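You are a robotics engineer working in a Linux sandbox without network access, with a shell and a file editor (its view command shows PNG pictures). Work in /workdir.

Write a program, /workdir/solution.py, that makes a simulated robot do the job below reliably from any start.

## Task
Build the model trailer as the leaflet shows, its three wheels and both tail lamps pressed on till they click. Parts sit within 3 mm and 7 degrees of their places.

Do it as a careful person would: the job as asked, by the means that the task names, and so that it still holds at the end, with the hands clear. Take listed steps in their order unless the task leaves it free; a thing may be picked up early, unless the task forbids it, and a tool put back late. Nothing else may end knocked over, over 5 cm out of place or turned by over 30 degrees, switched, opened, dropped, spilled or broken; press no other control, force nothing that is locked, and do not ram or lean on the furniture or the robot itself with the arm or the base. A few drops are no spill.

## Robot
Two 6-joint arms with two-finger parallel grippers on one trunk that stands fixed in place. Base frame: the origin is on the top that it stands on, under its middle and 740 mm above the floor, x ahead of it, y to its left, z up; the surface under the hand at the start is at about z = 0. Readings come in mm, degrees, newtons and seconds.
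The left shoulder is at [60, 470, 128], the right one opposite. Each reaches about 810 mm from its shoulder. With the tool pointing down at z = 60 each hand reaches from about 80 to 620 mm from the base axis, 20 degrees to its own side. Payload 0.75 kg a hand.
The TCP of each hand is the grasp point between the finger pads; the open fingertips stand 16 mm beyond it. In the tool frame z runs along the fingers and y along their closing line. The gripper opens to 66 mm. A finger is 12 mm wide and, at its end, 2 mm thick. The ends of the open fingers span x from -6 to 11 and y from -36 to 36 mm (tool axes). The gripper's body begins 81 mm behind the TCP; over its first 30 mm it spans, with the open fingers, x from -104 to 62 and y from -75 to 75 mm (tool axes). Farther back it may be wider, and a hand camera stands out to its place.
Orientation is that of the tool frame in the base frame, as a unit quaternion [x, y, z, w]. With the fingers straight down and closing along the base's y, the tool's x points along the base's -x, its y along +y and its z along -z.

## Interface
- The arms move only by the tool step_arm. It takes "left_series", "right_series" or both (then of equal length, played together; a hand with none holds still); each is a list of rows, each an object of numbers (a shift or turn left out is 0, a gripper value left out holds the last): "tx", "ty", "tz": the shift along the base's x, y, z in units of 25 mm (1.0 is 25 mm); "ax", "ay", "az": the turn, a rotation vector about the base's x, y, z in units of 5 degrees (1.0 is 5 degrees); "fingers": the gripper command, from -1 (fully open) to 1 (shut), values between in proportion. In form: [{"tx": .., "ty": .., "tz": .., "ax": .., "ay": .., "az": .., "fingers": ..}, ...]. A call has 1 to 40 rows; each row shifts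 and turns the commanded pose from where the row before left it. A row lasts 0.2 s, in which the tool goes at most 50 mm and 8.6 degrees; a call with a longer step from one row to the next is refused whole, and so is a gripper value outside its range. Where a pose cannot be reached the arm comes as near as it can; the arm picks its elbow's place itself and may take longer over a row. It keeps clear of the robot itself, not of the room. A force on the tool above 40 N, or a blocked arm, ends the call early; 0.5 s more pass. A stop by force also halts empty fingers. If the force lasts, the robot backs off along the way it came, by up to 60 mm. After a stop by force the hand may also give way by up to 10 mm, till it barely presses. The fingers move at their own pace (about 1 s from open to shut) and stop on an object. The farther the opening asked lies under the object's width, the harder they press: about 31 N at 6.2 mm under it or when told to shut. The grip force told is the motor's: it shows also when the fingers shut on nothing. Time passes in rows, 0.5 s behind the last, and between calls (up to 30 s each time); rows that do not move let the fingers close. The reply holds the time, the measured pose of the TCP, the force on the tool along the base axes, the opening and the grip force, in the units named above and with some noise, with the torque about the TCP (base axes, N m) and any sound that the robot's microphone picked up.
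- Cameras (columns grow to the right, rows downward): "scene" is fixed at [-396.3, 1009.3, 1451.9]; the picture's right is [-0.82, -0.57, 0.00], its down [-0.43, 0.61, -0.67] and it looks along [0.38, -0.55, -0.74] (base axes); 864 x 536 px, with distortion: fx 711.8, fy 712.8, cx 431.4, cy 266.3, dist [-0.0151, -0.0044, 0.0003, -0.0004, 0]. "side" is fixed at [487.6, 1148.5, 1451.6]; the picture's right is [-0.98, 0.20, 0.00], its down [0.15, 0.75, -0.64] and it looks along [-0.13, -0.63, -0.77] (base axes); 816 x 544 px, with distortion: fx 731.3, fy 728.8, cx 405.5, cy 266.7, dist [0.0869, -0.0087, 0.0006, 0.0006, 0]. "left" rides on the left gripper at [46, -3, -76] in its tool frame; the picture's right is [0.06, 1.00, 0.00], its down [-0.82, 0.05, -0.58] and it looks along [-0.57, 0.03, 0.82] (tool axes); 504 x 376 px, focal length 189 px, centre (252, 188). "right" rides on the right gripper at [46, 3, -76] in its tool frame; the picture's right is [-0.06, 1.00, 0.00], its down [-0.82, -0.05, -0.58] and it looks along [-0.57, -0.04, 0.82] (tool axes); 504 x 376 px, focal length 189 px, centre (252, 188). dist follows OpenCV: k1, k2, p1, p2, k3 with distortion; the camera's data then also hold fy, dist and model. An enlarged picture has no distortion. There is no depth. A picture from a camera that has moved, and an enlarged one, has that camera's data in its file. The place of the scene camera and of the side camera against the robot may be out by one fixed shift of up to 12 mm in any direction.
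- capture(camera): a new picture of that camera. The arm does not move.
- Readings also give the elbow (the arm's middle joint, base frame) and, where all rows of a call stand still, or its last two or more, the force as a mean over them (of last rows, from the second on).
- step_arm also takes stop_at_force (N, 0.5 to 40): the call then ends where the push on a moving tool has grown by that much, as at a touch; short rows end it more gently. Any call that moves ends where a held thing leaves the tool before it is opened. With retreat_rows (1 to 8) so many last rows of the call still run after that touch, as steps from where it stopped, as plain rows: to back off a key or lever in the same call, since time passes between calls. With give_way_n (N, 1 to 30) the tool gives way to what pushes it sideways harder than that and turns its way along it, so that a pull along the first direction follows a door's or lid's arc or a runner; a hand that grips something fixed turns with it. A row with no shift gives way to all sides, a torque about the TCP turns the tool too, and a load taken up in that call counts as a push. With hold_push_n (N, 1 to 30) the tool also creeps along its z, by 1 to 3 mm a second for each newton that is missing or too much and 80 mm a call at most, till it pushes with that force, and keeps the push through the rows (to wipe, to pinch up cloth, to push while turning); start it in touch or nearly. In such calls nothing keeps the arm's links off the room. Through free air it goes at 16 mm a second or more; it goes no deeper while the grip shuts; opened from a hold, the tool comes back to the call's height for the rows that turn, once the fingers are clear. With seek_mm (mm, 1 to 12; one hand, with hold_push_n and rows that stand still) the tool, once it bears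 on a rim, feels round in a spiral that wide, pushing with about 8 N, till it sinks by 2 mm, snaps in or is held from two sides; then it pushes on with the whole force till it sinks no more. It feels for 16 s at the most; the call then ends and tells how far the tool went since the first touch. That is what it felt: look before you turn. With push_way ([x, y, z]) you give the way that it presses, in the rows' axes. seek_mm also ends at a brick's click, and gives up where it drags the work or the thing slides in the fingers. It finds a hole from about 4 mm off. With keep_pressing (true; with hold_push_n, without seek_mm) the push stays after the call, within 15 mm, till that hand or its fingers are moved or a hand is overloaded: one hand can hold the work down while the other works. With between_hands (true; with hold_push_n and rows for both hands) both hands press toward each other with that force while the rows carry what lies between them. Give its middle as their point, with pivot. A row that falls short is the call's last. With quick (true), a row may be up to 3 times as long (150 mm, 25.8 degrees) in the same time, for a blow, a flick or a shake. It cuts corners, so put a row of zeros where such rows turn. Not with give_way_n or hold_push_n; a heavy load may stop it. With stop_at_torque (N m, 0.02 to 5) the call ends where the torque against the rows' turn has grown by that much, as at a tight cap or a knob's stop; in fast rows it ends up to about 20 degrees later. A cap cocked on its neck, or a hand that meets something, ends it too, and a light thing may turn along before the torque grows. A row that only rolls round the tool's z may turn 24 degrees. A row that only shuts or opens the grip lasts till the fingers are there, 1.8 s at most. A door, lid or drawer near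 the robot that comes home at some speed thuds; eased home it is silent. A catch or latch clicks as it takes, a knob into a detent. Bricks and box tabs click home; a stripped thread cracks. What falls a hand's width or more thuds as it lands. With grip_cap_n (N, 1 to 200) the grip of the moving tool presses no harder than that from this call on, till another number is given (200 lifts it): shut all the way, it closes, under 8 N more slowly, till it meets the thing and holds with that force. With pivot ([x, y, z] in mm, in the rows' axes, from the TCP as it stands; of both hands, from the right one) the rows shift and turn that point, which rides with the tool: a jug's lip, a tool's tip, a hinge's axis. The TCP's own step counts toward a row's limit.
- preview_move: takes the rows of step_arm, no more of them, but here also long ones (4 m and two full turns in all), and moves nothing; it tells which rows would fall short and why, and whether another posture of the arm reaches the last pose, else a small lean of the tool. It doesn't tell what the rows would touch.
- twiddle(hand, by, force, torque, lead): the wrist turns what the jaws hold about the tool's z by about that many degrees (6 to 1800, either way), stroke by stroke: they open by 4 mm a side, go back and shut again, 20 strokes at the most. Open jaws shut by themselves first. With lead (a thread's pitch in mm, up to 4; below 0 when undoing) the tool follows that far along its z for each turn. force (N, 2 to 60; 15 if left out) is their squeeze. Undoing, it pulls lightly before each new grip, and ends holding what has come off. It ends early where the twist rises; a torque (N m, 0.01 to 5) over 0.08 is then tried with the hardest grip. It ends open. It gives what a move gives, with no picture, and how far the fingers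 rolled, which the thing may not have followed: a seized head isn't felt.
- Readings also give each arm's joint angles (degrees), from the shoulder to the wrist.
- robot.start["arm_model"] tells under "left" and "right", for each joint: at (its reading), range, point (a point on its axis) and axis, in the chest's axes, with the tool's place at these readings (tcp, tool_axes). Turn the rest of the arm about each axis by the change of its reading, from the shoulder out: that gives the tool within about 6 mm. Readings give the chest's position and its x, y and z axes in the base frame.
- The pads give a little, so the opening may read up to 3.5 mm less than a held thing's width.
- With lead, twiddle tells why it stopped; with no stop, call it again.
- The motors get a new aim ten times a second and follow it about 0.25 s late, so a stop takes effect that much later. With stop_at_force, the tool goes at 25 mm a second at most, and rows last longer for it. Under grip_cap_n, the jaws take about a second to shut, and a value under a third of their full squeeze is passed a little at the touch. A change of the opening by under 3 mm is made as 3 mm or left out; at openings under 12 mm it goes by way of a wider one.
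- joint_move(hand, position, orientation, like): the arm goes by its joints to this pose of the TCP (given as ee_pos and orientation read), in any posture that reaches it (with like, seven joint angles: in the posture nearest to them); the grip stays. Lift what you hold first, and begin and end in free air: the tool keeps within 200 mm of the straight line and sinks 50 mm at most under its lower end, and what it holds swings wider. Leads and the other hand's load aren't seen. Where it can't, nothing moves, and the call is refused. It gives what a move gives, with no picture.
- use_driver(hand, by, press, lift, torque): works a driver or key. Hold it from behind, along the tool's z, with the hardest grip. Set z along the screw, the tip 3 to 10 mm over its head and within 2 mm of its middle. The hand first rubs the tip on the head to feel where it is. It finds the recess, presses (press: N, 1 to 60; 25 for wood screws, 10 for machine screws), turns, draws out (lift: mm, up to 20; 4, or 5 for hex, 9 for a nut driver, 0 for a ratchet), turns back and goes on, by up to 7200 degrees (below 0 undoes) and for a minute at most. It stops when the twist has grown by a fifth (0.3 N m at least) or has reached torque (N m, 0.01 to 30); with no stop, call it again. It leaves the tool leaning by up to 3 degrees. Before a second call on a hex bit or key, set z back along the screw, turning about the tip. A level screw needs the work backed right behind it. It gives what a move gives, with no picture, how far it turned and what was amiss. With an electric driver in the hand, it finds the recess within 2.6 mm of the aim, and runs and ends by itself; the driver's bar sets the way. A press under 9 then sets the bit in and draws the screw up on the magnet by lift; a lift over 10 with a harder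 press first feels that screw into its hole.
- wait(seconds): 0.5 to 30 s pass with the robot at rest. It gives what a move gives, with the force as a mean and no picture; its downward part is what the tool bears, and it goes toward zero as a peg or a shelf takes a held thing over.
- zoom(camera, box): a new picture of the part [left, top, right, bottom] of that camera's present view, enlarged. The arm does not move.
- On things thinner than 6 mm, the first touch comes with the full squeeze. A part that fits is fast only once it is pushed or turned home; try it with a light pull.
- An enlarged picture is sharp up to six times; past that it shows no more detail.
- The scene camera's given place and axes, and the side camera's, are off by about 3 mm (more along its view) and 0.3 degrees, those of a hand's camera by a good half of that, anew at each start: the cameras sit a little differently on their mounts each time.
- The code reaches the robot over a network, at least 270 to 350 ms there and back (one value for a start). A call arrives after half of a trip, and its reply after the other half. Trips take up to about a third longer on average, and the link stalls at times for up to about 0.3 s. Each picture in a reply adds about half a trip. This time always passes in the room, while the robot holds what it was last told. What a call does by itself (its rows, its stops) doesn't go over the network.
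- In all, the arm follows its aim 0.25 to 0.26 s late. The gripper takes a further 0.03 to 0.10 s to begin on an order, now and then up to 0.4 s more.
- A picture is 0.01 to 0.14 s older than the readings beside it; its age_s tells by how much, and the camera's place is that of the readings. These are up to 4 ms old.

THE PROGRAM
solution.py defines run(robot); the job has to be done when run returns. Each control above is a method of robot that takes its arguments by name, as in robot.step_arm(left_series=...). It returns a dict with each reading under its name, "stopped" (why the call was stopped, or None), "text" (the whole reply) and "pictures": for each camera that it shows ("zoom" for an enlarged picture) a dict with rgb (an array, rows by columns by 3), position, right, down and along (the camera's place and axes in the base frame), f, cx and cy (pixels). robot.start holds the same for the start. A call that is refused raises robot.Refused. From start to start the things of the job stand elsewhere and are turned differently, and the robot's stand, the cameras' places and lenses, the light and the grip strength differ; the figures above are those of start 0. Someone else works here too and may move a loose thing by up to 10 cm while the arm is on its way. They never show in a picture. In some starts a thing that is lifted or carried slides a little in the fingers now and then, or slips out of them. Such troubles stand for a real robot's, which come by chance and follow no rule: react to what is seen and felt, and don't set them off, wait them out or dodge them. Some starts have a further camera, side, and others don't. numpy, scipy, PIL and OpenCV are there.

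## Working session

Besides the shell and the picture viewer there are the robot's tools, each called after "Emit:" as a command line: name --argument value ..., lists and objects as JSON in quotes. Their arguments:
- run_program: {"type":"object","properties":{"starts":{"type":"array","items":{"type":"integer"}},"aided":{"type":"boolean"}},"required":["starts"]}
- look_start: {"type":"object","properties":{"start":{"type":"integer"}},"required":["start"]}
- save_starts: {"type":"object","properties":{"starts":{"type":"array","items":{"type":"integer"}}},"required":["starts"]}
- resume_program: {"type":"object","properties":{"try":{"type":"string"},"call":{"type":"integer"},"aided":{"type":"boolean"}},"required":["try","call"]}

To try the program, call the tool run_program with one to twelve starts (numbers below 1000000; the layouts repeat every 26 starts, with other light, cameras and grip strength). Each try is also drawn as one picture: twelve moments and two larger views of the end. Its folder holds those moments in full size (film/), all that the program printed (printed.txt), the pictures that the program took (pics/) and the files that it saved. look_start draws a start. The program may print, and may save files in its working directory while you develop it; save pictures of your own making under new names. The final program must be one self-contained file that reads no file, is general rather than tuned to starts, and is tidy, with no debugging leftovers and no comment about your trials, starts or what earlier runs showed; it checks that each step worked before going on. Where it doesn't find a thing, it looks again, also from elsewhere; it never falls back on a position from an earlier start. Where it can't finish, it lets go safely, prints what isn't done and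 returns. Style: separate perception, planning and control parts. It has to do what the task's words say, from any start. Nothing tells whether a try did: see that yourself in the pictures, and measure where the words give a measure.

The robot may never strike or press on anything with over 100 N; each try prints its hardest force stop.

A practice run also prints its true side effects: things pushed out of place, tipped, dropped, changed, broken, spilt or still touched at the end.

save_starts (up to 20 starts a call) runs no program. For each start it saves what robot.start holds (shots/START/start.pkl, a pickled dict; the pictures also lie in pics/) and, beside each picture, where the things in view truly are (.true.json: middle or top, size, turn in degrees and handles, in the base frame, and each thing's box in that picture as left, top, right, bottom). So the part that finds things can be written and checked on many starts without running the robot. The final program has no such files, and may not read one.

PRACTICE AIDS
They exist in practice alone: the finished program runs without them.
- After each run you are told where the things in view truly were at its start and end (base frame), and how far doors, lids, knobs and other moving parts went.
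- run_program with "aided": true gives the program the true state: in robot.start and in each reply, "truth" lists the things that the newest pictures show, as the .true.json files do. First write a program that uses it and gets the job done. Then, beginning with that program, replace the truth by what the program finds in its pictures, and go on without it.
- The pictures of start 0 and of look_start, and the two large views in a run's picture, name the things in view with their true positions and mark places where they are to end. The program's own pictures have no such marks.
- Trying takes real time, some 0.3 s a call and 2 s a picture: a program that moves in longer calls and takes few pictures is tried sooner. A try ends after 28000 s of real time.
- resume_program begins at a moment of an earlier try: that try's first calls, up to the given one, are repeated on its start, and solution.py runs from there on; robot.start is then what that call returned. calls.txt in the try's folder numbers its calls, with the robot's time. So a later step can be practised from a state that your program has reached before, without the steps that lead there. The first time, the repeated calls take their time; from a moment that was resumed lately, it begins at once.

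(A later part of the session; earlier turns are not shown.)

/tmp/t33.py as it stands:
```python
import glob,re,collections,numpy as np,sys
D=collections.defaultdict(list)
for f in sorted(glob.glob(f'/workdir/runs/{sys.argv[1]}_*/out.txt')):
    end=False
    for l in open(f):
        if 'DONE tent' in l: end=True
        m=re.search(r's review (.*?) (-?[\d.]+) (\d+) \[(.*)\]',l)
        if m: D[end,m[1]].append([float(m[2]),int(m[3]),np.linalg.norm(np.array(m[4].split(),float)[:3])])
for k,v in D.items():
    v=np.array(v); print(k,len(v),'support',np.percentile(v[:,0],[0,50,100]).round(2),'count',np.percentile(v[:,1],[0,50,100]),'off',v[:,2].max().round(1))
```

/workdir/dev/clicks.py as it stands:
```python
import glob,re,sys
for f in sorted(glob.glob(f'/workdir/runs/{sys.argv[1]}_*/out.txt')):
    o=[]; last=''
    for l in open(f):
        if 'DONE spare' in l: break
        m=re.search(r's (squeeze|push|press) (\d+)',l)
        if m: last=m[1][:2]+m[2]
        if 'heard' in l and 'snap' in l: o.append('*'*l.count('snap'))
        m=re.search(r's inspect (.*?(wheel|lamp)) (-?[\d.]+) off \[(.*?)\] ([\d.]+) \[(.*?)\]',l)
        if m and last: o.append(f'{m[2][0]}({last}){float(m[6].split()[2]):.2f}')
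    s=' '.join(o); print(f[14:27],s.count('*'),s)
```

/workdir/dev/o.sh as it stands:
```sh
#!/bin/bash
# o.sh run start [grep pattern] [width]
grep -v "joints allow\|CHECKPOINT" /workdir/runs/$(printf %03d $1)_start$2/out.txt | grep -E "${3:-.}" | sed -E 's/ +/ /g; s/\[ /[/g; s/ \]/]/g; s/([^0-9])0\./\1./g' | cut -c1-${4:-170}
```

Emit:
run_program --starts '[130,131,132,133,134,135,136,137,138,139,140,141]'

```text
start 130: the program ran to its end; ended at 1566 s after 1045 calls; force stops 0; side effects: none; picture: runs/028_start130/film.png
truly, at the start (base frame, mm): trailer chassis middle [226.0, -16.0, 46.0], turned 41.0 degrees; trailer mudguard middle [472.0, 371.0, 13.0], turned 97.0 degrees; long side board middle [370.0, 350.0, 22.0], turned -90.0 degrees; short end board middle [370.0, 224.0, 22.0], turned -90.0 degrees; jerry can middle [250.0, -220.0, 26.0], turned -125.0 degrees; trailer mudguard middle [157.0, 301.0, 13.0], turned 22.0 degrees; long side board middle [430.0, 350.0, 22.0], turned -90.0 degrees; short end board middle [430.0, 224.0, 22.0], turned -90.0 degrees; jerry can middle [172.0, -206.0, 20.0], turned -178.0 degrees; model gas bottle middle [143.0, -262.0, 19.0], turned 160.0 degrees; model tool chest middle [299.0, -262.0, 18.0], turned -87.0 degrees; roof rack middle [413.0, -326.0, 21.0], turned -87.0 degrees; roof tent case middle [306.0, -382.0, 16.0], turned -87.0 degrees; trailer wheel middle [235.0, 393.0, 32.0], turned -90.0 degrees; trailer wheel middle [235.0, 308.0, 32.0], turned -90.0 degrees; trailer wheel middle [235.0, 223.0, 32.0], turned -90.0 degrees
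truly, at the end (base frame, mm): trailer chassis middle [292.0, 26.0, 46.0], turned -180.0 degrees; trailer mudguard middle [227.0, -38.0, 53.0], turned 0.0 degrees; long side board middle [235.0, 69.0, 62.0], turned 0.0 degrees; short end board middle [310.0, 25.0, 62.0], turned -90.0 degrees; jerry can middle [333.0, -5.0, 66.0], turned -180.0 degrees; trailer mudguard middle [227.0, 89.0, 53.0], turned 0.0 degrees; long side board middle [234.0, -17.0, 62.0], turned 0.0 degrees; short end board middle [160.0, 26.0, 62.0], turned -90.0 degrees; jerry can middle [333.0, 57.0, 66.0], turned -180.0 degrees; model gas bottle middle [334.0, 25.0, 65.0], turned 144.0 degrees; model tool chest middle [235.0, 25.0, 58.0], turned 0.0 degrees; roof rack middle [234.0, 25.0, 85.0], turned 0.0 degrees; roof tent case middle [234.0, 25.0, 96.0], turned -180.0 degrees; trailer wheel middle [379.0, 26.0, 51.0], turned -5.0 degrees; trailer wheel middle [227.0, 84.0, 27.0], turned -180.0 degrees; tail lamp middle [146.0, 61.0, 53.0], turned 0.0 degrees
The trailer is built.

start 131: the program ran to its end; ended at 1707 s after 1096 calls; force stops 0; side effects: none; picture: runs/028_start131/film.png
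truly, at the start (base frame, mm): trailer chassis middle [249.0, -19.0, 46.0], turned 26.0 degrees; trailer mudguard middle [460.0, 433.0, 13.0], turned -93.0 degrees; long side board middle [370.0, 350.0, 22.0], turned -90.0 degrees; short end board middle [370.0, 224.0, 22.0], turned -90.0 degrees; jerry can middle [239.0, -230.0, 26.0], turned -94.0 degrees; trailer mudguard middle [145.0, 342.0, 9.0], turned -100.0 degrees; long side board middle [430.0, 350.0, 22.0], turned -90.0 degrees; short end board middle [430.0, 224.0, 22.0], turned -90.0 degrees; jerry can middle [166.0, -214.0, 20.0], turned -110.0 degrees; model gas bottle middle [145.0, -304.0, 19.0], turned 40.0 degrees; model tool chest middle [302.0, -264.0, 18.0], turned -94.0 degrees; roof rack middle [408.0, -340.0, 21.0], turned -94.0 degrees; roof tent case middle [295.0, -383.0, 16.0], turned -94.0 degrees; trailer wheel middle [236.0, 393.0, 32.0], turned -90.0 degrees; trailer wheel middle [236.0, 308.0, 32.0], turned -90.0 degrees; trailer wheel middle [236.0, 223.0, 32.0], turned -90.0 degrees
truly, at the end (base frame, mm): trailer chassis middle [304.0, 27.0, 46.0], turned -177.0 degrees; trailer mudguard middle [236.0, 87.0, 53.0], turned -177.0 degrees; long side board middle [245.0, 67.0, 62.0], turned 3.0 degrees; short end board middle [322.0, 28.0, 62.0], turned -87.0 degrees; jerry can middle [344.0, 59.0, 66.0], turned 3.0 degrees; trailer mudguard middle [243.0, -40.0, 53.0], turned -177.0 degrees; long side board middle [249.0, -19.0, 62.0], turned 3.0 degrees; short end board middle [172.0, 20.0, 62.0], turned -87.0 degrees; jerry can middle [348.0, -1.0, 66.0], turned -177.0 degrees; model gas bottle middle [346.0, 29.0, 65.0], turned -48.0 degrees; model tool chest middle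 [247.0, 23.0, 58.0], turned 3.0 degrees; roof rack middle [247.0, 23.0, 85.0], turned 3.0 degrees; roof tent case middle [247.0, 23.0, 96.0], turned -177.0 degrees; trailer wheel middle [391.0, 31.0, 51.0], turned 87.0 degrees; trailer wheel middle [242.0, -35.0, 27.0], turned 3.0 degrees; trailer wheel middle [236.0, 82.0, 27.0], turned -177.0 degrees
The trailer is built.

start 132: the program ran to its end; ended at 1618 s after 1068 calls; force stops 0; side effects: none; picture: runs/028_start132/film.png
truly, at the start (base frame, mm): trailer chassis middle [312.0, -24.0, 46.0], turned 87.0 degrees; trailer mudguard middle [300.0, 372.0, 15.0], turned -90.0 degrees; long side board middle [370.0, 350.0, 22.0], turned -90.0 degrees; short end board middle [370.0, 224.0, 22.0], turned -90.0 degrees; jerry can middle [234.0, -231.0, 26.0], turned -95.0 degrees; trailer mudguard middle [300.0, 248.0, 15.0], turned -90.0 degrees; long side board middle [430.0, 350.0, 22.0], turned -90.0 degrees; short end board middle [430.0, 224.0, 22.0], turned -90.0 degrees; jerry can middle [143.0, -239.0, 20.0], turned 151.0 degrees; model gas bottle middle [226.0, -333.0, 25.0], turned -95.0 degrees; model tool chest middle [297.0, -266.0, 18.0], turned -95.0 degrees; roof rack middle [400.0, -346.0, 21.0], turned -95.0 degrees; roof tent case middle [286.0, -386.0, 16.0], turned -95.0 degrees; trailer wheel middle [235.0, 393.0, 32.0], turned -90.0 degrees; trailer wheel middle [235.0, 308.0, 32.0], turned -90.0 degrees; trailer wheel middle [235.0, 223.0, 32.0], turned -90.0 degrees
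truly, at the end (base frame, mm): trailer chassis middle [297.0, 24.0, 46.0], turned 179.0 degrees; trailer mudguard middle [232.0, -39.0, 53.0], turned 0.0 degrees; long side board middle [241.0, 68.0, 62.0], turned -1.0 degrees; short end board middle [316.0, 24.0, 62.0], turned -91.0 degrees; jerry can middle [339.0, 55.0, 66.0], turned 0.0 degrees; trailer mudguard middle [233.0, 89.0, 53.0], turned -1.0 degrees; long side board middle [240.0, -18.0, 62.0], turned -1.0 degrees; short end board middle [165.0, 26.0, 62.0], turned -91.0 degrees; jerry can middle [339.0, -7.0, 66.0], turned 0.0 degrees; model gas bottle middle [339.0, 24.0, 65.0], turned -67.0 degrees; model tool chest middle [241.0, 25.0, 58.0], turned -1.0 degrees; roof rack middle [240.0, 25.0, 85.0], turned -1.0 degrees; roof tent case middle [239.0, 24.0, 96.0], turned 179.0 degrees; trailer wheel middle [384.0, 24.0, 51.0], turned -6.0 degrees; trailer wheel middle [233.0, 84.0, 27.0], turned 179.0 degrees; tail lamp middle [152.0, 62.0, 53.0], turned 0.0 degrees
The trailer is built.

start 133: the program ran to its end; ended at 1631 s after 1106 calls; force stops 0; side effects: none; picture: runs/028_start133/film.png
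truly, at the start (base frame, mm): trailer chassis middle [347.0, -31.0, 46.0], turned 33.0 degrees; trailer mudguard middle [350.0, 322.0, 15.0], turned -90.0 degrees; long side board middle [420.0, 300.0, 22.0], turned -90.0 degrees; short end board middle [420.0, 174.0, 22.0], turned -90.0 degrees; jerry can middle [266.0, -283.0, 26.0], turned -91.0 degrees; trailer mudguard middle [205.0, 283.0, 13.0], turned -156.0 degrees; long side board middle [480.0, 300.0, 22.0], turned -90.0 degrees; short end board middle [480.0, 174.0, 22.0], turned -90.0 degrees; jerry can middle [200.0, -277.0, 7.0], turned 100.0 degrees; model gas bottle middle [195.0, -307.0, 19.0], turned 84.0 degrees; model tool chest middle [331.0, -314.0, 18.0], turned -91.0 degrees; roof rack middle [439.0, -386.0, 21.0], turned -91.0 degrees; roof tent case middle [329.0, -434.0, 16.0], turned -91.0 degrees; trailer wheel middle [285.0, 343.0, 32.0], turned -90.0 degrees; trailer wheel middle [285.0, 258.0, 32.0], turned -90.0 degrees; trailer wheel middle [285.0, 173.0, 32.0], turned -90.0 degrees
truly, at the end (base frame, mm): trailer chassis middle [304.0, 16.0, 46.0], turned -178.0 degrees; trailer mudguard middle [237.0, 78.0, 53.0], turned 2.0 degrees; long side board middle [245.0, 58.0, 62.0], turned 2.0 degrees; short end board middle [322.0, 17.0, 62.0], turned -88.0 degrees; jerry can middle [345.0, 48.0, 66.0], turned 3.0 degrees; trailer mudguard middle [242.0, -50.0, 53.0], turned -178.0 degrees; long side board middle [249.0, -28.0, 62.0], turned 2.0 degrees; short end board middle [173.0, 12.0, 62.0], turned -88.0 degrees; jerry can middle [347.0, -12.0, 66.0], turned 2.0 degrees; model gas bottle middle [346.0, 18.0, 65.0], turned 94.0 degrees; model tool chest middle [248.0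, 15.0, 58.0], turned 2.0 degrees; roof rack middle [247.0, 14.0, 85.0], turned 2.0 degrees; roof tent case middle [247.0, 13.0, 96.0], turned -178.0 degrees; trailer wheel middle [237.0, 73.0, 27.0], turned -178.0 degrees; trailer wheel middle [391.0, 19.0, 51.0], turned -48.0 degrees; trailer wheel middle [241.0, -45.0, 27.0], turned 2.0 degrees
The trailer is built.

start 134: the program ran to its end; ended at 1598 s after 1029 calls; force stops 0; side effects: none; picture: runs/028_start134/film.png
truly, at the start (base frame, mm): trailer chassis middle [339.0, 1.0, 46.0], turned -91.0 degrees; trailer mudguard middle [300.0, 372.0, 15.0], turned -90.0 degrees; long side board middle [370.0, 350.0, 22.0], turned -90.0 degrees; short end board middle [370.0, 224.0, 22.0], turned -90.0 degrees; jerry can middle [220.0, -230.0, 26.0], turned -90.0 degrees; trailer mudguard middle [153.0, 237.0, 13.0], turned -33.0 degrees; long side board middle [430.0, 350.0, 22.0], turned -90.0 degrees; short end board middle [430.0, 224.0, 22.0], turned -90.0 degrees; jerry can middle [167.0, -208.0, 20.0], turned 121.0 degrees; model gas bottle middle [220.0, -332.0, 25.0], turned -90.0 degrees; model tool chest middle [285.0, -260.0, 18.0], turned -90.0 degrees; roof rack middle [395.0, -330.0, 21.0], turned -90.0 degrees; roof tent case middle [285.0, -380.0, 16.0], turned -90.0 degrees; trailer wheel middle [235.0, 393.0, 32.0], turned -90.0 degrees; trailer wheel middle [235.0, 308.0, 32.0], turned -90.0 degrees; trailer wheel middle [235.0, 223.0, 32.0], turned -90.0 degrees
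truly, at the end (base frame, mm): trailer chassis middle [301.0, 21.0, 46.0], turned 179.0 degrees; trailer mudguard middle [235.0, -42.0, 53.0], turned -1.0 degrees; long side board middle [245.0, 66.0, 62.0], turned -1.0 degrees; short end board middle [319.0, 21.0, 62.0], turned -91.0 degrees; jerry can middle [343.0, -10.0, 66.0], turned 180.0 degrees; trailer mudguard middle [238.0, 86.0, 53.0], turned -1.0 degrees; long side board middle [243.0, -20.0, 62.0], turned -1.0 degrees; short end board middle [170.0, 24.0, 62.0], turned -91.0 degrees; jerry can middle [343.0, 51.0, 66.0], turned 179.0 degrees; model gas bottle middle [343.0, 20.0, 65.0], turned -61.0 degrees; model tool chest middle [244.0, 22.0, 58.0], turned -1.0 degrees; roof rack middle [245.0, 22.0, 85.0], turned -1.0 degrees; roof tent case middle [245.0, 22.0, 96.0], turned 179.0 degrees; trailer wheel middle [388.0, 20.0, 51.0], turned 127.0 degrees; trailer wheel middle [235.0, -37.0, 27.0], turned -1.0 degrees; trailer wheel middle [237.0, 81.0, 27.0], turned 179.0 degrees
The trailer is built.

start 135: the program ran to its end; ended at 1796 s after 1082 calls; force stops 0; side effects: none; picture: runs/028_start135/film.png
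truly, at the start (base frame, mm): trailer chassis middle [243.0, 23.0, 46.0], turned 22.0 degrees; trailer mudguard middle [300.0, 372.0, 15.0], turned -90.0 degrees; long side board middle [370.0, 350.0, 22.0], turned -90.0 degrees; short end board middle [370.0, 224.0, 22.0], turned -90.0 degrees; jerry can middle [142.0, -215.0, 20.0], turned -74.0 degrees; trailer mudguard middle [150.0, 263.0, 12.0], turned -10.0 degrees; long side board middle [430.0, 350.0, 22.0], turned -90.0 degrees; short end board middle [430.0, 224.0, 22.0], turned -90.0 degrees; jerry can middle [230.0, -271.0, 26.0], turned -93.0 degrees; model gas bottle middle [227.0, -323.0, 25.0], turned -93.0 degrees; model tool chest middle [296.0, -255.0, 18.0], turned -93.0 degrees; roof rack middle [402.0, -331.0, 21.0], turned -93.0 degrees; roof tent case middle [289.0, -375.0, 16.0], turned -93.0 degrees; trailer wheel middle [235.0, 393.0, 32.0], turned -90.0 degrees; trailer wheel middle [235.0, 308.0, 32.0], turned -90.0 degrees; trailer wheel middle [235.0, 223.0, 32.0], turned -90.0 degrees
truly, at the end (base frame, mm): trailer chassis middle [298.0, 20.0, 46.0], turned -180.0 degrees; trailer mudguard middle [233.0, 84.0, 53.0], turned 0.0 degrees; long side board middle [241.0, 63.0, 62.0], turned 0.0 degrees; short end board middle [316.0, 20.0, 62.0], turned -90.0 degrees; jerry can middle [340.0, 51.0, 66.0], turned 1.0 degrees; trailer mudguard middle [234.0, -44.0, 53.0], turned 0.0 degrees; long side board middle [241.0, -23.0, 62.0], turned 0.0 degrees; short end board middle [166.0, 19.0, 62.0], turned -90.0 degrees; jerry can middle [340.0, -10.0, 66.0], turned -179.0 degrees; model gas bottle middle [340.0, 20.0, 65.0], turned -61.0 degrees; model tool chest middle [241.0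, 19.0, 58.0], turned 0.0 degrees; roof rack middle [241.0, 20.0, 85.0], turned 0.0 degrees; roof tent case middle [241.0, 20.0, 96.0], turned -180.0 degrees; trailer wheel middle [385.0, 21.0, 51.0], turned 85.0 degrees; trailer wheel middle [233.0, -39.0, 27.0], turned 0.0 degrees; trailer wheel middle [233.0, 79.0, 27.0], turned -180.0 degrees
The trailer is built.

start 136: the program ran to its end; ended at 1625 s after 1039 calls; force stops 0; side effects: none; picture: runs/028_start136/film.png
truly, at the start (base frame, mm): trailer chassis middle [298.0, -15.0, 46.0], turned -162.0 degrees; trailer mudguard middle [300.0, 372.0, 15.0], turned -90.0 degrees; long side board middle [370.0, 350.0, 22.0], turned -90.0 degrees; short end board middle [370.0, 224.0, 22.0], turned -90.0 degrees; jerry can middle [220.0, -230.0, 26.0], turned -90.0 degrees; trailer mudguard middle [162.0, 350.0, 9.0], turned -88.0 degrees; long side board middle [430.0, 350.0, 22.0], turned -90.0 degrees; short end board middle [430.0, 224.0, 22.0], turned -90.0 degrees; jerry can middle [162.0, -206.0, 20.0], turned -149.0 degrees; model gas bottle middle [220.0, -332.0, 25.0], turned -90.0 degrees; model tool chest middle [285.0, -260.0, 18.0], turned -90.0 degrees; roof rack middle [395.0, -330.0, 21.0], turned -90.0 degrees; roof tent case middle [285.0, -380.0, 16.0], turned -90.0 degrees; trailer wheel middle [236.0, 393.0, 32.0], turned -90.0 degrees; trailer wheel middle [236.0, 308.0, 32.0], turned -90.0 degrees; trailer wheel middle [236.0, 223.0, 32.0], turned -90.0 degrees
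truly, at the end (base frame, mm): trailer chassis middle [310.0, 30.0, 46.0], turned -179.0 degrees; trailer mudguard middle [245.0, 93.0, 53.0], turned 1.0 degrees; long side board middle [252.0, 72.0, 62.0], turned 1.0 degrees; short end board middle [328.0, 30.0, 62.0], turned -89.0 degrees; jerry can middle [352.0, 0.0, 66.0], turned -179.0 degrees; trailer mudguard middle [246.0, -35.0, 53.0], turned -179.0 degrees; long side board middle [254.0, -14.0, 62.0], turned 1.0 degrees; short end board middle [178.0, 28.0, 62.0], turned -89.0 degrees; jerry can middle [352.0, 60.0, 66.0], turned -179.0 degrees; model gas bottle middle [352.0, 30.0, 65.0], turned -75.0 degrees; model tool chest middle [253.0, 30.0, 58.0], turned 1.0 degrees; roof rack middle [253.0, 28.0, 85.0], turned 1.0 degrees; roof tent case middle [252.0, 29.0, 96.0], turned -179.0 degrees; trailer wheel middle [397.0, 30.0, 51.0], turned 128.0 degrees; trailer wheel middle [246.0, -30.0, 27.0], turned 1.0 degrees; trailer wheel middle [245.0, 88.0, 27.0], turned -179.0 degrees
The trailer is built.

start 137: the program ran to its end; ended at 1655 s after 1081 calls; force stops 0; side effects: none; picture: runs/028_start137/film.png
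truly, at the start (base frame, mm): trailer chassis middle [296.0, 33.0, 46.0], turned -160.0 degrees; trailer mudguard middle [300.0, 372.0, 15.0], turned -90.0 degrees; long side board middle [370.0, 350.0, 22.0], turned -90.0 degrees; short end board middle [370.0, 224.0, 22.0], turned -90.0 degrees; jerry can middle [220.0, -230.0, 26.0], turned -90.0 degrees; trailer mudguard middle [171.0, 301.0, 12.0], turned -93.0 degrees; long side board middle [430.0, 350.0, 22.0], turned -90.0 degrees; short end board middle [430.0, 224.0, 22.0], turned -90.0 degrees; jerry can middle [143.0, -232.0, 20.0], turned 18.0 degrees; model gas bottle middle [220.0, -332.0, 25.0], turned -90.0 degrees; model tool chest middle [285.0, -260.0, 18.0], turned -90.0 degrees; roof rack middle [395.0, -330.0, 21.0], turned -90.0 degrees; roof tent case middle [285.0, -380.0, 16.0], turned -90.0 degrees; trailer wheel middle [235.0, 393.0, 32.0], turned -90.0 degrees; trailer wheel middle [235.0, 308.0, 32.0], turned -90.0 degrees; trailer wheel middle [235.0, 223.0, 32.0], turned -90.0 degrees
truly, at the end (base frame, mm): trailer chassis middle [305.0, 19.0, 46.0], turned -179.0 degrees; trailer mudguard middle [239.0, 82.0, 53.0], turned 1.0 degrees; long side board middle [247.0, 61.0, 62.0], turned 1.0 degrees; short end board middle [323.0, 20.0, 62.0], turned -88.0 degrees; jerry can middle [346.0, 51.0, 66.0], turned 2.0 degrees; trailer mudguard middle [242.0, -46.0, 53.0], turned -179.0 degrees; long side board middle [249.0, -25.0, 62.0], turned 1.0 degrees; short end board middle [173.0, 16.0, 62.0], turned -89.0 degrees; jerry can middle [348.0, -10.0, 66.0], turned 1.0 degrees; model gas bottle middle [347.0, 20.0, 65.0], turned -73.0 degrees; model tool chest middle [248.0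, 18.0, 58.0], turned 1.0 degrees; roof rack middle [247.0, 17.0, 85.0], turned 1.0 degrees; roof tent case middle [247.0, 18.0, 96.0], turned -179.0 degrees; trailer wheel middle [392.0, 21.0, 51.0], turned 137.0 degrees; trailer wheel middle [241.0, -41.0, 27.0], turned 1.0 degrees; trailer wheel middle [238.0, 77.0, 27.0], turned -179.0 degrees
The trailer is built.

start 138: the program ran to its end; ended at 1910 s after 1136 calls; force stops 0; side effects: none; picture: runs/028_start138/film.png
truly, at the start (base frame, mm): trailer chassis middle [243.0, -38.0, 46.0], turned 168.0 degrees; trailer mudguard middle [250.0, 322.0, 15.0], turned -90.0 degrees; long side board middle [320.0, 300.0, 22.0], turned -90.0 degrees; short end board middle [320.0, 174.0, 22.0], turned -90.0 degrees; jerry can middle [127.0, -268.0, 7.0], turned 31.0 degrees; trailer mudguard middle [113.0, 224.0, 13.0], turned 36.0 degrees; long side board middle [380.0, 300.0, 22.0], turned -90.0 degrees; short end board middle [380.0, 174.0, 22.0], turned -90.0 degrees; jerry can middle [105.0, -326.0, 20.0], turned 177.0 degrees; model gas bottle middle [190.0, -384.0, 25.0], turned -89.0 degrees; model tool chest middle [253.0, -311.0, 18.0], turned -89.0 degrees; roof rack middle [365.0, -379.0, 21.0], turned -89.0 degrees; roof tent case middle [256.0, -431.0, 16.0], turned -89.0 degrees; trailer wheel middle [186.0, 343.0, 32.0], turned -90.0 degrees; trailer wheel middle [186.0, 258.0, 32.0], turned -90.0 degrees; trailer wheel middle [186.0, 173.0, 32.0], turned -90.0 degrees
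truly, at the end (base frame, mm): trailer chassis middle [309.0, 20.0, 46.0], turned -180.0 degrees; trailer mudguard middle [244.0, 84.0, 53.0], turned 0.0 degrees; long side board middle [252.0, 63.0, 62.0], turned 0.0 degrees; short end board middle [327.0, 20.0, 62.0], turned -90.0 degrees; jerry can middle [351.0, -10.0, 66.0], turned -1.0 degrees; trailer mudguard middle [245.0, -44.0, 53.0], turned -180.0 degrees; long side board middle [252.0, -23.0, 62.0], turned 0.0 degrees; short end board middle [177.0, 19.0, 62.0], turned -90.0 degrees; jerry can middle [350.0, 50.0, 66.0], turned 1.0 degrees; model gas bottle middle [350.0, 20.0, 65.0], turned -178.0 degrees; model tool chest middle [252.0, 20.0, 58.0], turned 0.0 degrees; roof rack middle [252.0, 19.0, 85.0], turned 0.0 degrees; roof tent case middle [252.0, 20.0, 96.0], turned -180.0 degrees; trailer wheel middle [396.0, 21.0, 51.0], turned 129.0 degrees; trailer wheel middle [244.0, -39.0, 27.0], turned 0.0 degrees; trailer wheel middle [244.0, 79.0, 27.0], turned -180.0 degrees
The trailer is built.

start 139: the program ran to its end; ended at 1956 s after 1248 calls; force stops 0; side effects: none; picture: runs/028_start139/film.png
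truly, at the start (base frame, mm): trailer chassis middle [316.0, -42.0, 46.0], turned 89.0 degrees; trailer mudguard middle [350.0, 322.0, 15.0], turned -90.0 degrees; long side board middle [420.0, 300.0, 22.0], turned -90.0 degrees; short end board middle [420.0, 174.0, 22.0], turned -90.0 degrees; jerry can middle [191.0, -305.0, 20.0], turned -87.0 degrees; trailer mudguard middle [350.0, 198.0, 15.0], turned -90.0 degrees; long side board middle [480.0, 300.0, 22.0], turned -90.0 degrees; short end board middle [480.0, 174.0, 22.0], turned -90.0 degrees; jerry can middle [221.0, -264.0, 20.0], turned 30.0 degrees; model gas bottle middle [191.0, -379.0, 19.0], turned -59.0 degrees; model tool chest middle [361.0, -325.0, 18.0], turned -90.0 degrees; roof rack middle [472.0, -394.0, 21.0], turned -90.0 degrees; roof tent case middle [362.0, -445.0, 16.0], turned -90.0 degrees; trailer wheel middle [285.0, 343.0, 32.0], turned -90.0 degrees; trailer wheel middle [285.0, 258.0, 32.0], turned -90.0 degrees; trailer wheel middle [285.0, 173.0, 32.0], turned -90.0 degrees
truly, at the end (base frame, mm): trailer chassis middle [305.0, 26.0, 46.0], turned 179.0 degrees; trailer mudguard middle [239.0, -37.0, 53.0], turned -1.0 degrees; long side board middle [248.0, 71.0, 62.0], turned -1.0 degrees; short end board middle [323.0, 26.0, 62.0], turned -91.0 degrees; jerry can middle [346.0, -5.0, 66.0], turned 180.0 degrees; trailer mudguard middle [241.0, 92.0, 53.0], turned -1.0 degrees; long side board middle [247.0, -15.0, 62.0], turned -1.0 degrees; short end board middle [173.0, 28.0, 62.0], turned -91.0 degrees; jerry can middle [347.0, 56.0, 66.0], turned 0.0 degrees; model gas bottle middle [347.0, 26.0, 65.0], turned 135.0 degrees; model tool chest middle [248.0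, 28.0, 58.0], turned -1.0 degrees; roof rack middle [248.0, 27.0, 85.0], turned -1.0 degrees; roof tent case middle [247.0, 27.0, 96.0], turned 179.0 degrees; trailer wheel middle [241.0, 86.0, 27.0], turned 179.0 degrees; trailer wheel middle [392.0, 25.0, 51.0], turned -50.0 degrees; trailer wheel middle [239.0, -32.0, 27.0], turned -1.0 degrees
The trailer is built.

start 140: the program ran to its end; ended at 1633 s after 1030 calls; force stops 0; side effects: none; picture: runs/028_start140/film.png
truly, at the start (base frame, mm): trailer chassis middle [310.0, -23.0, 46.0], turned 151.0 degrees; trailer mudguard middle [300.0, 372.0, 15.0], turned -90.0 degrees; long side board middle [370.0, 350.0, 22.0], turned -90.0 degrees; short end board middle [370.0, 224.0, 22.0], turned -90.0 degrees; jerry can middle [210.0, -240.0, 26.0], turned -84.0 degrees; trailer mudguard middle [157.0, 232.0, 13.0], turned 154.0 degrees; long side board middle [430.0, 350.0, 22.0], turned -90.0 degrees; short end board middle [430.0, 224.0, 22.0], turned -90.0 degrees; jerry can middle [215.0, -289.0, 26.0], turned -84.0 degrees; model gas bottle middle [143.0, -320.0, 19.0], turned 44.0 degrees; model tool chest middle [278.0, -263.0, 18.0], turned -84.0 degrees; roof rack middle [394.0, -322.0, 21.0], turned -84.0 degrees; roof tent case middle [290.0, -383.0, 16.0], turned -84.0 degrees; trailer wheel middle [236.0, 393.0, 32.0], turned -90.0 degrees; trailer wheel middle [236.0, 308.0, 32.0], turned -90.0 degrees; trailer wheel middle [236.0, 223.0, 32.0], turned -90.0 degrees
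truly, at the end (base frame, mm): trailer chassis middle [302.0, 16.0, 46.0], turned 179.0 degrees; trailer mudguard middle [236.0, -48.0, 53.0], turned -1.0 degrees; long side board middle [246.0, 60.0, 62.0], turned -1.0 degrees; short end board middle [319.0, 15.0, 62.0], turned -91.0 degrees; jerry can middle [344.0, 45.0, 66.0], turned -1.0 degrees; trailer mudguard middle [238.0, 81.0, 53.0], turned 179.0 degrees; long side board middle [245.0, -26.0, 62.0], turned -1.0 degrees; short end board middle [170.0, 18.0, 62.0], turned -91.0 degrees; jerry can middle [343.0, -15.0, 66.0], turned 180.0 degrees; model gas bottle middle [344.0, 15.0, 65.0], turned -45.0 degrees; model tool chest middle [245.0, 16.0, 58.0], turned -1.0 degrees; roof rack middle [245.0, 16.0, 85.0], turned -1.0 degrees; roof tent case middle [245.0, 16.0, 96.0], turned 179.0 degrees; trailer wheel middle [389.0, 14.0, 51.0], turned 82.0 degrees; trailer wheel middle [236.0, -42.0, 27.0], turned -1.0 degrees; trailer wheel middle [238.0, 76.0, 27.0], turned 179.0 degrees
The trailer is built.

start 141: the program ran to its end; ended at 1596 s after 1032 calls; force stops 0; side effects: none; picture: runs/028_start141/film.png
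truly, at the start (base frame, mm): trailer chassis middle [337.0, -55.0, 46.0], turned 125.0 degrees; trailer mudguard middle [350.0, 322.0, 15.0], turned -90.0 degrees; long side board middle [420.0, 300.0, 22.0], turned -90.0 degrees; short end board middle [420.0, 174.0, 22.0], turned -90.0 degrees; jerry can middle [195.0, -347.0, 20.0], turned -178.0 degrees; trailer mudguard middle [186.0, 242.0, 9.0], turned 157.0 degrees; long side board middle [480.0, 300.0, 22.0], turned -90.0 degrees; short end board middle [480.0, 174.0, 22.0], turned -90.0 degrees; jerry can middle [272.0, -331.0, 26.0], turned -91.0 degrees; model gas bottle middle [271.0, -383.0, 25.0], turned -91.0 degrees; model tool chest middle [338.0, -312.0, 18.0], turned -91.0 degrees; roof rack middle [446.0, -384.0, 21.0], turned -91.0 degrees; roof tent case middle [336.0, -432.0, 16.0], turned -91.0 degrees; trailer wheel middle [285.0, 343.0, 32.0], turned -90.0 degrees; trailer wheel middle [285.0, 258.0, 32.0], turned -90.0 degrees; trailer wheel middle [285.0, 173.0, 32.0], turned -90.0 degrees
truly, at the end (base frame, mm): trailer chassis middle [300.0, 23.0, 46.0], turned 179.0 degrees; trailer mudguard middle [235.0, -40.0, 53.0], turned -1.0 degrees; long side board middle [243.0, 67.0, 62.0], turned -1.0 degrees; short end board middle [319.0, 22.0, 62.0], turned -91.0 degrees; jerry can middle [341.0, -8.0, 66.0], turned 179.0 degrees; trailer mudguard middle [237.0, 88.0, 53.0], turned 179.0 degrees; long side board middle [242.0, -19.0, 62.0], turned -1.0 degrees; short end board middle [168.0, 25.0, 62.0], turned -91.0 degrees; jerry can middle [342.0, 52.0, 66.0], turned -1.0 degrees; model gas bottle middle [342.0, 22.0, 65.0], turned -32.0 degrees; model tool chest middle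 [244.0, 24.0, 58.0], turned -1.0 degrees; roof rack middle [243.0, 23.0, 85.0], turned -1.0 degrees; roof tent case middle [243.0, 23.0, 96.0], turned 179.0 degrees; trailer wheel middle [387.0, 22.0, 51.0], turned -20.0 degrees; trailer wheel middle [234.0, -35.0, 27.0], turned -1.0 degrees; trailer wheel middle [236.0, 83.0, 27.0], turned 179.0 degrees
The trailer is built.
```

```bash
cd /workdir; python /tmp/t33.py 028 2>&1 | tail -30; python dev/clicks.py 028 2>&1 | tail -30; for s in $(seq 130 141); do echo "-- $s"; dev/o.sh 28 $s "TROUBLE|DONE.*False|missing.*:|Traceback" 130; done
```

```text
(False, 'right mudguard') 41 support [0.57 0.62 0.87] count [44. 48. 98.] off 2.1
(False, 'left tail lamp') 40 support [0.66 0.9  0.95] count [ 69.  93. 100.] off 0.6
(False, 'right tail lamp') 40 support [0.74 0.89 0.94] count [ 61.  92. 100.] off 0.6
(False, 'tool chest') 37 support [0.69 0.88 0.9 ] count [31. 68. 71.] off 0.8
(False, 'left jerry can') 37 support [0.49 0.98 1.06] count [48. 56. 60.] off 1.0
(False, 'right jerry can') 37 support [0.48 0.92 1.  ] count [48. 56. 60.] off 1.3
(False, 'gas bottle') 37 support [0.61 1.06 1.13] count [28. 37. 46.] off 0.6
(False, 'spare wheel') 36 support [0.66 1.09 1.15] count [79. 80. 81.] off 0.6
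(False, 'left side board') 36 support [0.   0.62 0.96] count [ 0. 73. 74.] off 0.9
(False, 'right side board') 36 support [0.35 0.71 0.83] count [12. 73. 74.] off 3.4
(False, 'front end board') 24 support [0.   0.62 0.92] count [ 0. 31. 59.] off 1.5
(False, 'rear end board') 24 support [0.   0.34 0.78] count [ 0.  28.5 64. ] off 0.5
(False, 'roof rack') 12 support [0.91 0.95 0.97] count [100. 100. 100.] off 0.2
(True, 'left wheel') 12 support [1.1  1.19 1.21] count [19. 21. 23.] off 0.6
(True, 'right wheel') 12 support [1.2  1.23 1.24] count [17. 18. 19.] off 0.5
(True, 'left mudguard') 12 support [0.75 0.88 0.89] count [46. 47. 49.] off 1.0
(True, 'right mudguard') 12 support [0.79 0.84 0.85] count [44.  45.5 47. ] off 1.0
(True, 'left tail lamp') 12 support [0.87 0.91 0.94] count [60. 71. 74.] off 0.4
(True, 'right tail lamp') 12 support [0.89 0.92 0.93] count [66.  68.5 75. ] off 0.5
(True, 'tool chest') 12 support [0.31 0.36 0.47] count [13. 14. 16.] off 1.2
(True, 'left jerry can') 12 support [0.83 0.94 1.  ] count [48.  48.5 49. ] off 0.8
(True, 'right jerry can') 12 support [0.84 0.9  0.99] count [48. 48. 49.] off 0.9
(True, 'gas bottle') 12 support [0.98 1.03 1.07] count [28. 30. 30.] off 0.4
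(True, 'spare wheel') 12 support [1.03 1.09 1.14] count [79. 80. 80.] off 0.5
(True, 'left side board') 12 support [0.   0.47 0.97] count [ 0.   8.5 11. ] off 0.5
(True, 'right side board') 12 support [0.26 0.36 0.54] count [10. 11. 11.] off 3.7
(True, 'front end board') 12 support [0.   0.1  0.38] count [0. 4. 7.] off 5.0
(True, 'rear end board') 12 support [0.   0.05 0.08] count [0. 3. 4.] off 0.4
(True, 'roof rack') 12 support [0.94 0.96 0.98] count [71. 73. 73.] off 0.3
(True, 'tent case') 12 support [0.87 0.9  0.92] count [90. 95. 99.] off 1.0
028_start130/ 4 ** w(sq25)0.30 w(sq25)0.41 * l(pu18)0.14 l(pu33)0.05 * w(pu26)0.47
028_start131/ 5 ** w(sq25)0.34 w(sq25)0.42 * l(pu18)0.11 * l(pu18)0.11 * w(pu26)0.33
028_start132/ 5 * * w(sq25)0.35 w(sq25)0.39 * l(pu18)0.07 * l(pu26)0.04 * w(pu26)0.47
028_start133/ 5 * * w(sq25)0.32 w(sq25)0.41 * l(pu18)0.15 * l(pu18)0.05 * w(pu26)0.47
028_start134/ 5 * * w(sq29)0.34 w(sq29)0.39 * l(pu18)0.08 * l(pu18)0.10 * w(pu26)0.34
028_start135/ 5 ** w(sq25)0.33 w(sq25)0.33 * l(pu18)0.13 * l(pu18)0.07 * w(pu26)0.31
028_start136/ 5 * * w(sq25)0.35 w(sq25)0.39 * l(pu33)0.03 * l(pu18)-0.01 * w(pu26)0.29
028_start137/ 5 * * w(sq29)0.30 w(sq29)0.41 * l(pu18)0.17 * l(pu18)0.12 * w(pu26)0.42
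028_start138/ 5 ** w(sq25)0.30 w(sq25)0.42 * l(pu18)-0.03 * l(pu18)0.09 * w(pu26)0.40
028_start139/ 3 * * w(sq25)0.32 w(sq25)0.43 l(pu33)-0.07 l(pu33)0.03 * w(pu26)0.47
028_start140/ 4 ** w(sq21)0.35 w(sq21)0.38 * l(pu18)0.07 l(pu33)0.02 * w(pu26)0.19
028_start141/ 4 ** w(sq25)0.31 w(sq25)0.36 l(pu33)0.05 * l(pu18)0.06 * w(pu26)0.49
-- 130
-- 131
#360 613s TROUBLE the robot stopped: out of reach
-- 132
#604 958s TROUBLE the gas bottle is not where it was seen
-- 133
#288 495s TROUBLE the mudguard is not where it was seen
-- 134
-- 135
#328 603s TROUBLE the left tail lamp has slid in the fingers
-- 136
-- 137
#905 1422s TROUBLE the rear end board has missed its seat
-- 138
-- 139
#212 380s TROUBLE the left wheel would not go in
#539 892s TROUBLE the tail lamp lies otherwise than it seemed
#551 919s TROUBLE no grasp takes the right tail lamp to its place
#563 944s TROUBLE the tail lamp lies otherwise than it seemed
-- 140
-- 141
#956 1478s TROUBLE the tent case is not where it was seen
```

```bash
cd /workdir; cat dev/clicks.py; for s in 130 139 140 141; do echo "-- $s"; grep -n -i "heard\|click" runs/028_start$s/out.txt | cut -c1-160; done
```

```text
import glob,re,sys
for f in sorted(glob.glob(f'/workdir/runs/{sys.argv[1]}_*/out.txt')):
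    o=[]; last=''
    for l in open(f):
        if 'DONE spare' in l: break
        m=re.search(r's (squeeze|push|press) (\d+)',l)
        if m: last=m[1][:2]+m[2]
        if 'heard' in l and 'snap' in l: o.append('*'*l.count('snap'))
        m=re.search(r's inspect (.*?(wheel|lamp)) (-?[\d.]+) off \[(.*?)\] ([\d.]+) \[(.*?)\]',l)
        if m and last: o.append(f'{m[2][0]}({last}){float(m[6].split()[2]):.2f}')
    s=' '.join(o); print(f[14:27],s.count('*'),s)
-- 130
99:#203 392s TEXT None heard: snap, snap
163:#362 629s TEXT None heard: snap
292:#694 1088s TEXT None heard: snap
-- 139
165:#355 614s TEXT None heard: snap
167:#356 615s TEXT None heard: snap
393:#923 1483s TEXT None heard: snap
-- 140
98:#203 372s TEXT None heard: snap, snap
154:#343 594s TEXT None heard: snap
285:#685 1148s TEXT None heard: snap
-- 141
108:#216 394s TEXT None heard: snap, snap
189:#428 741s TEXT None heard: snap
287:#676 1095s TEXT None heard: snap
```

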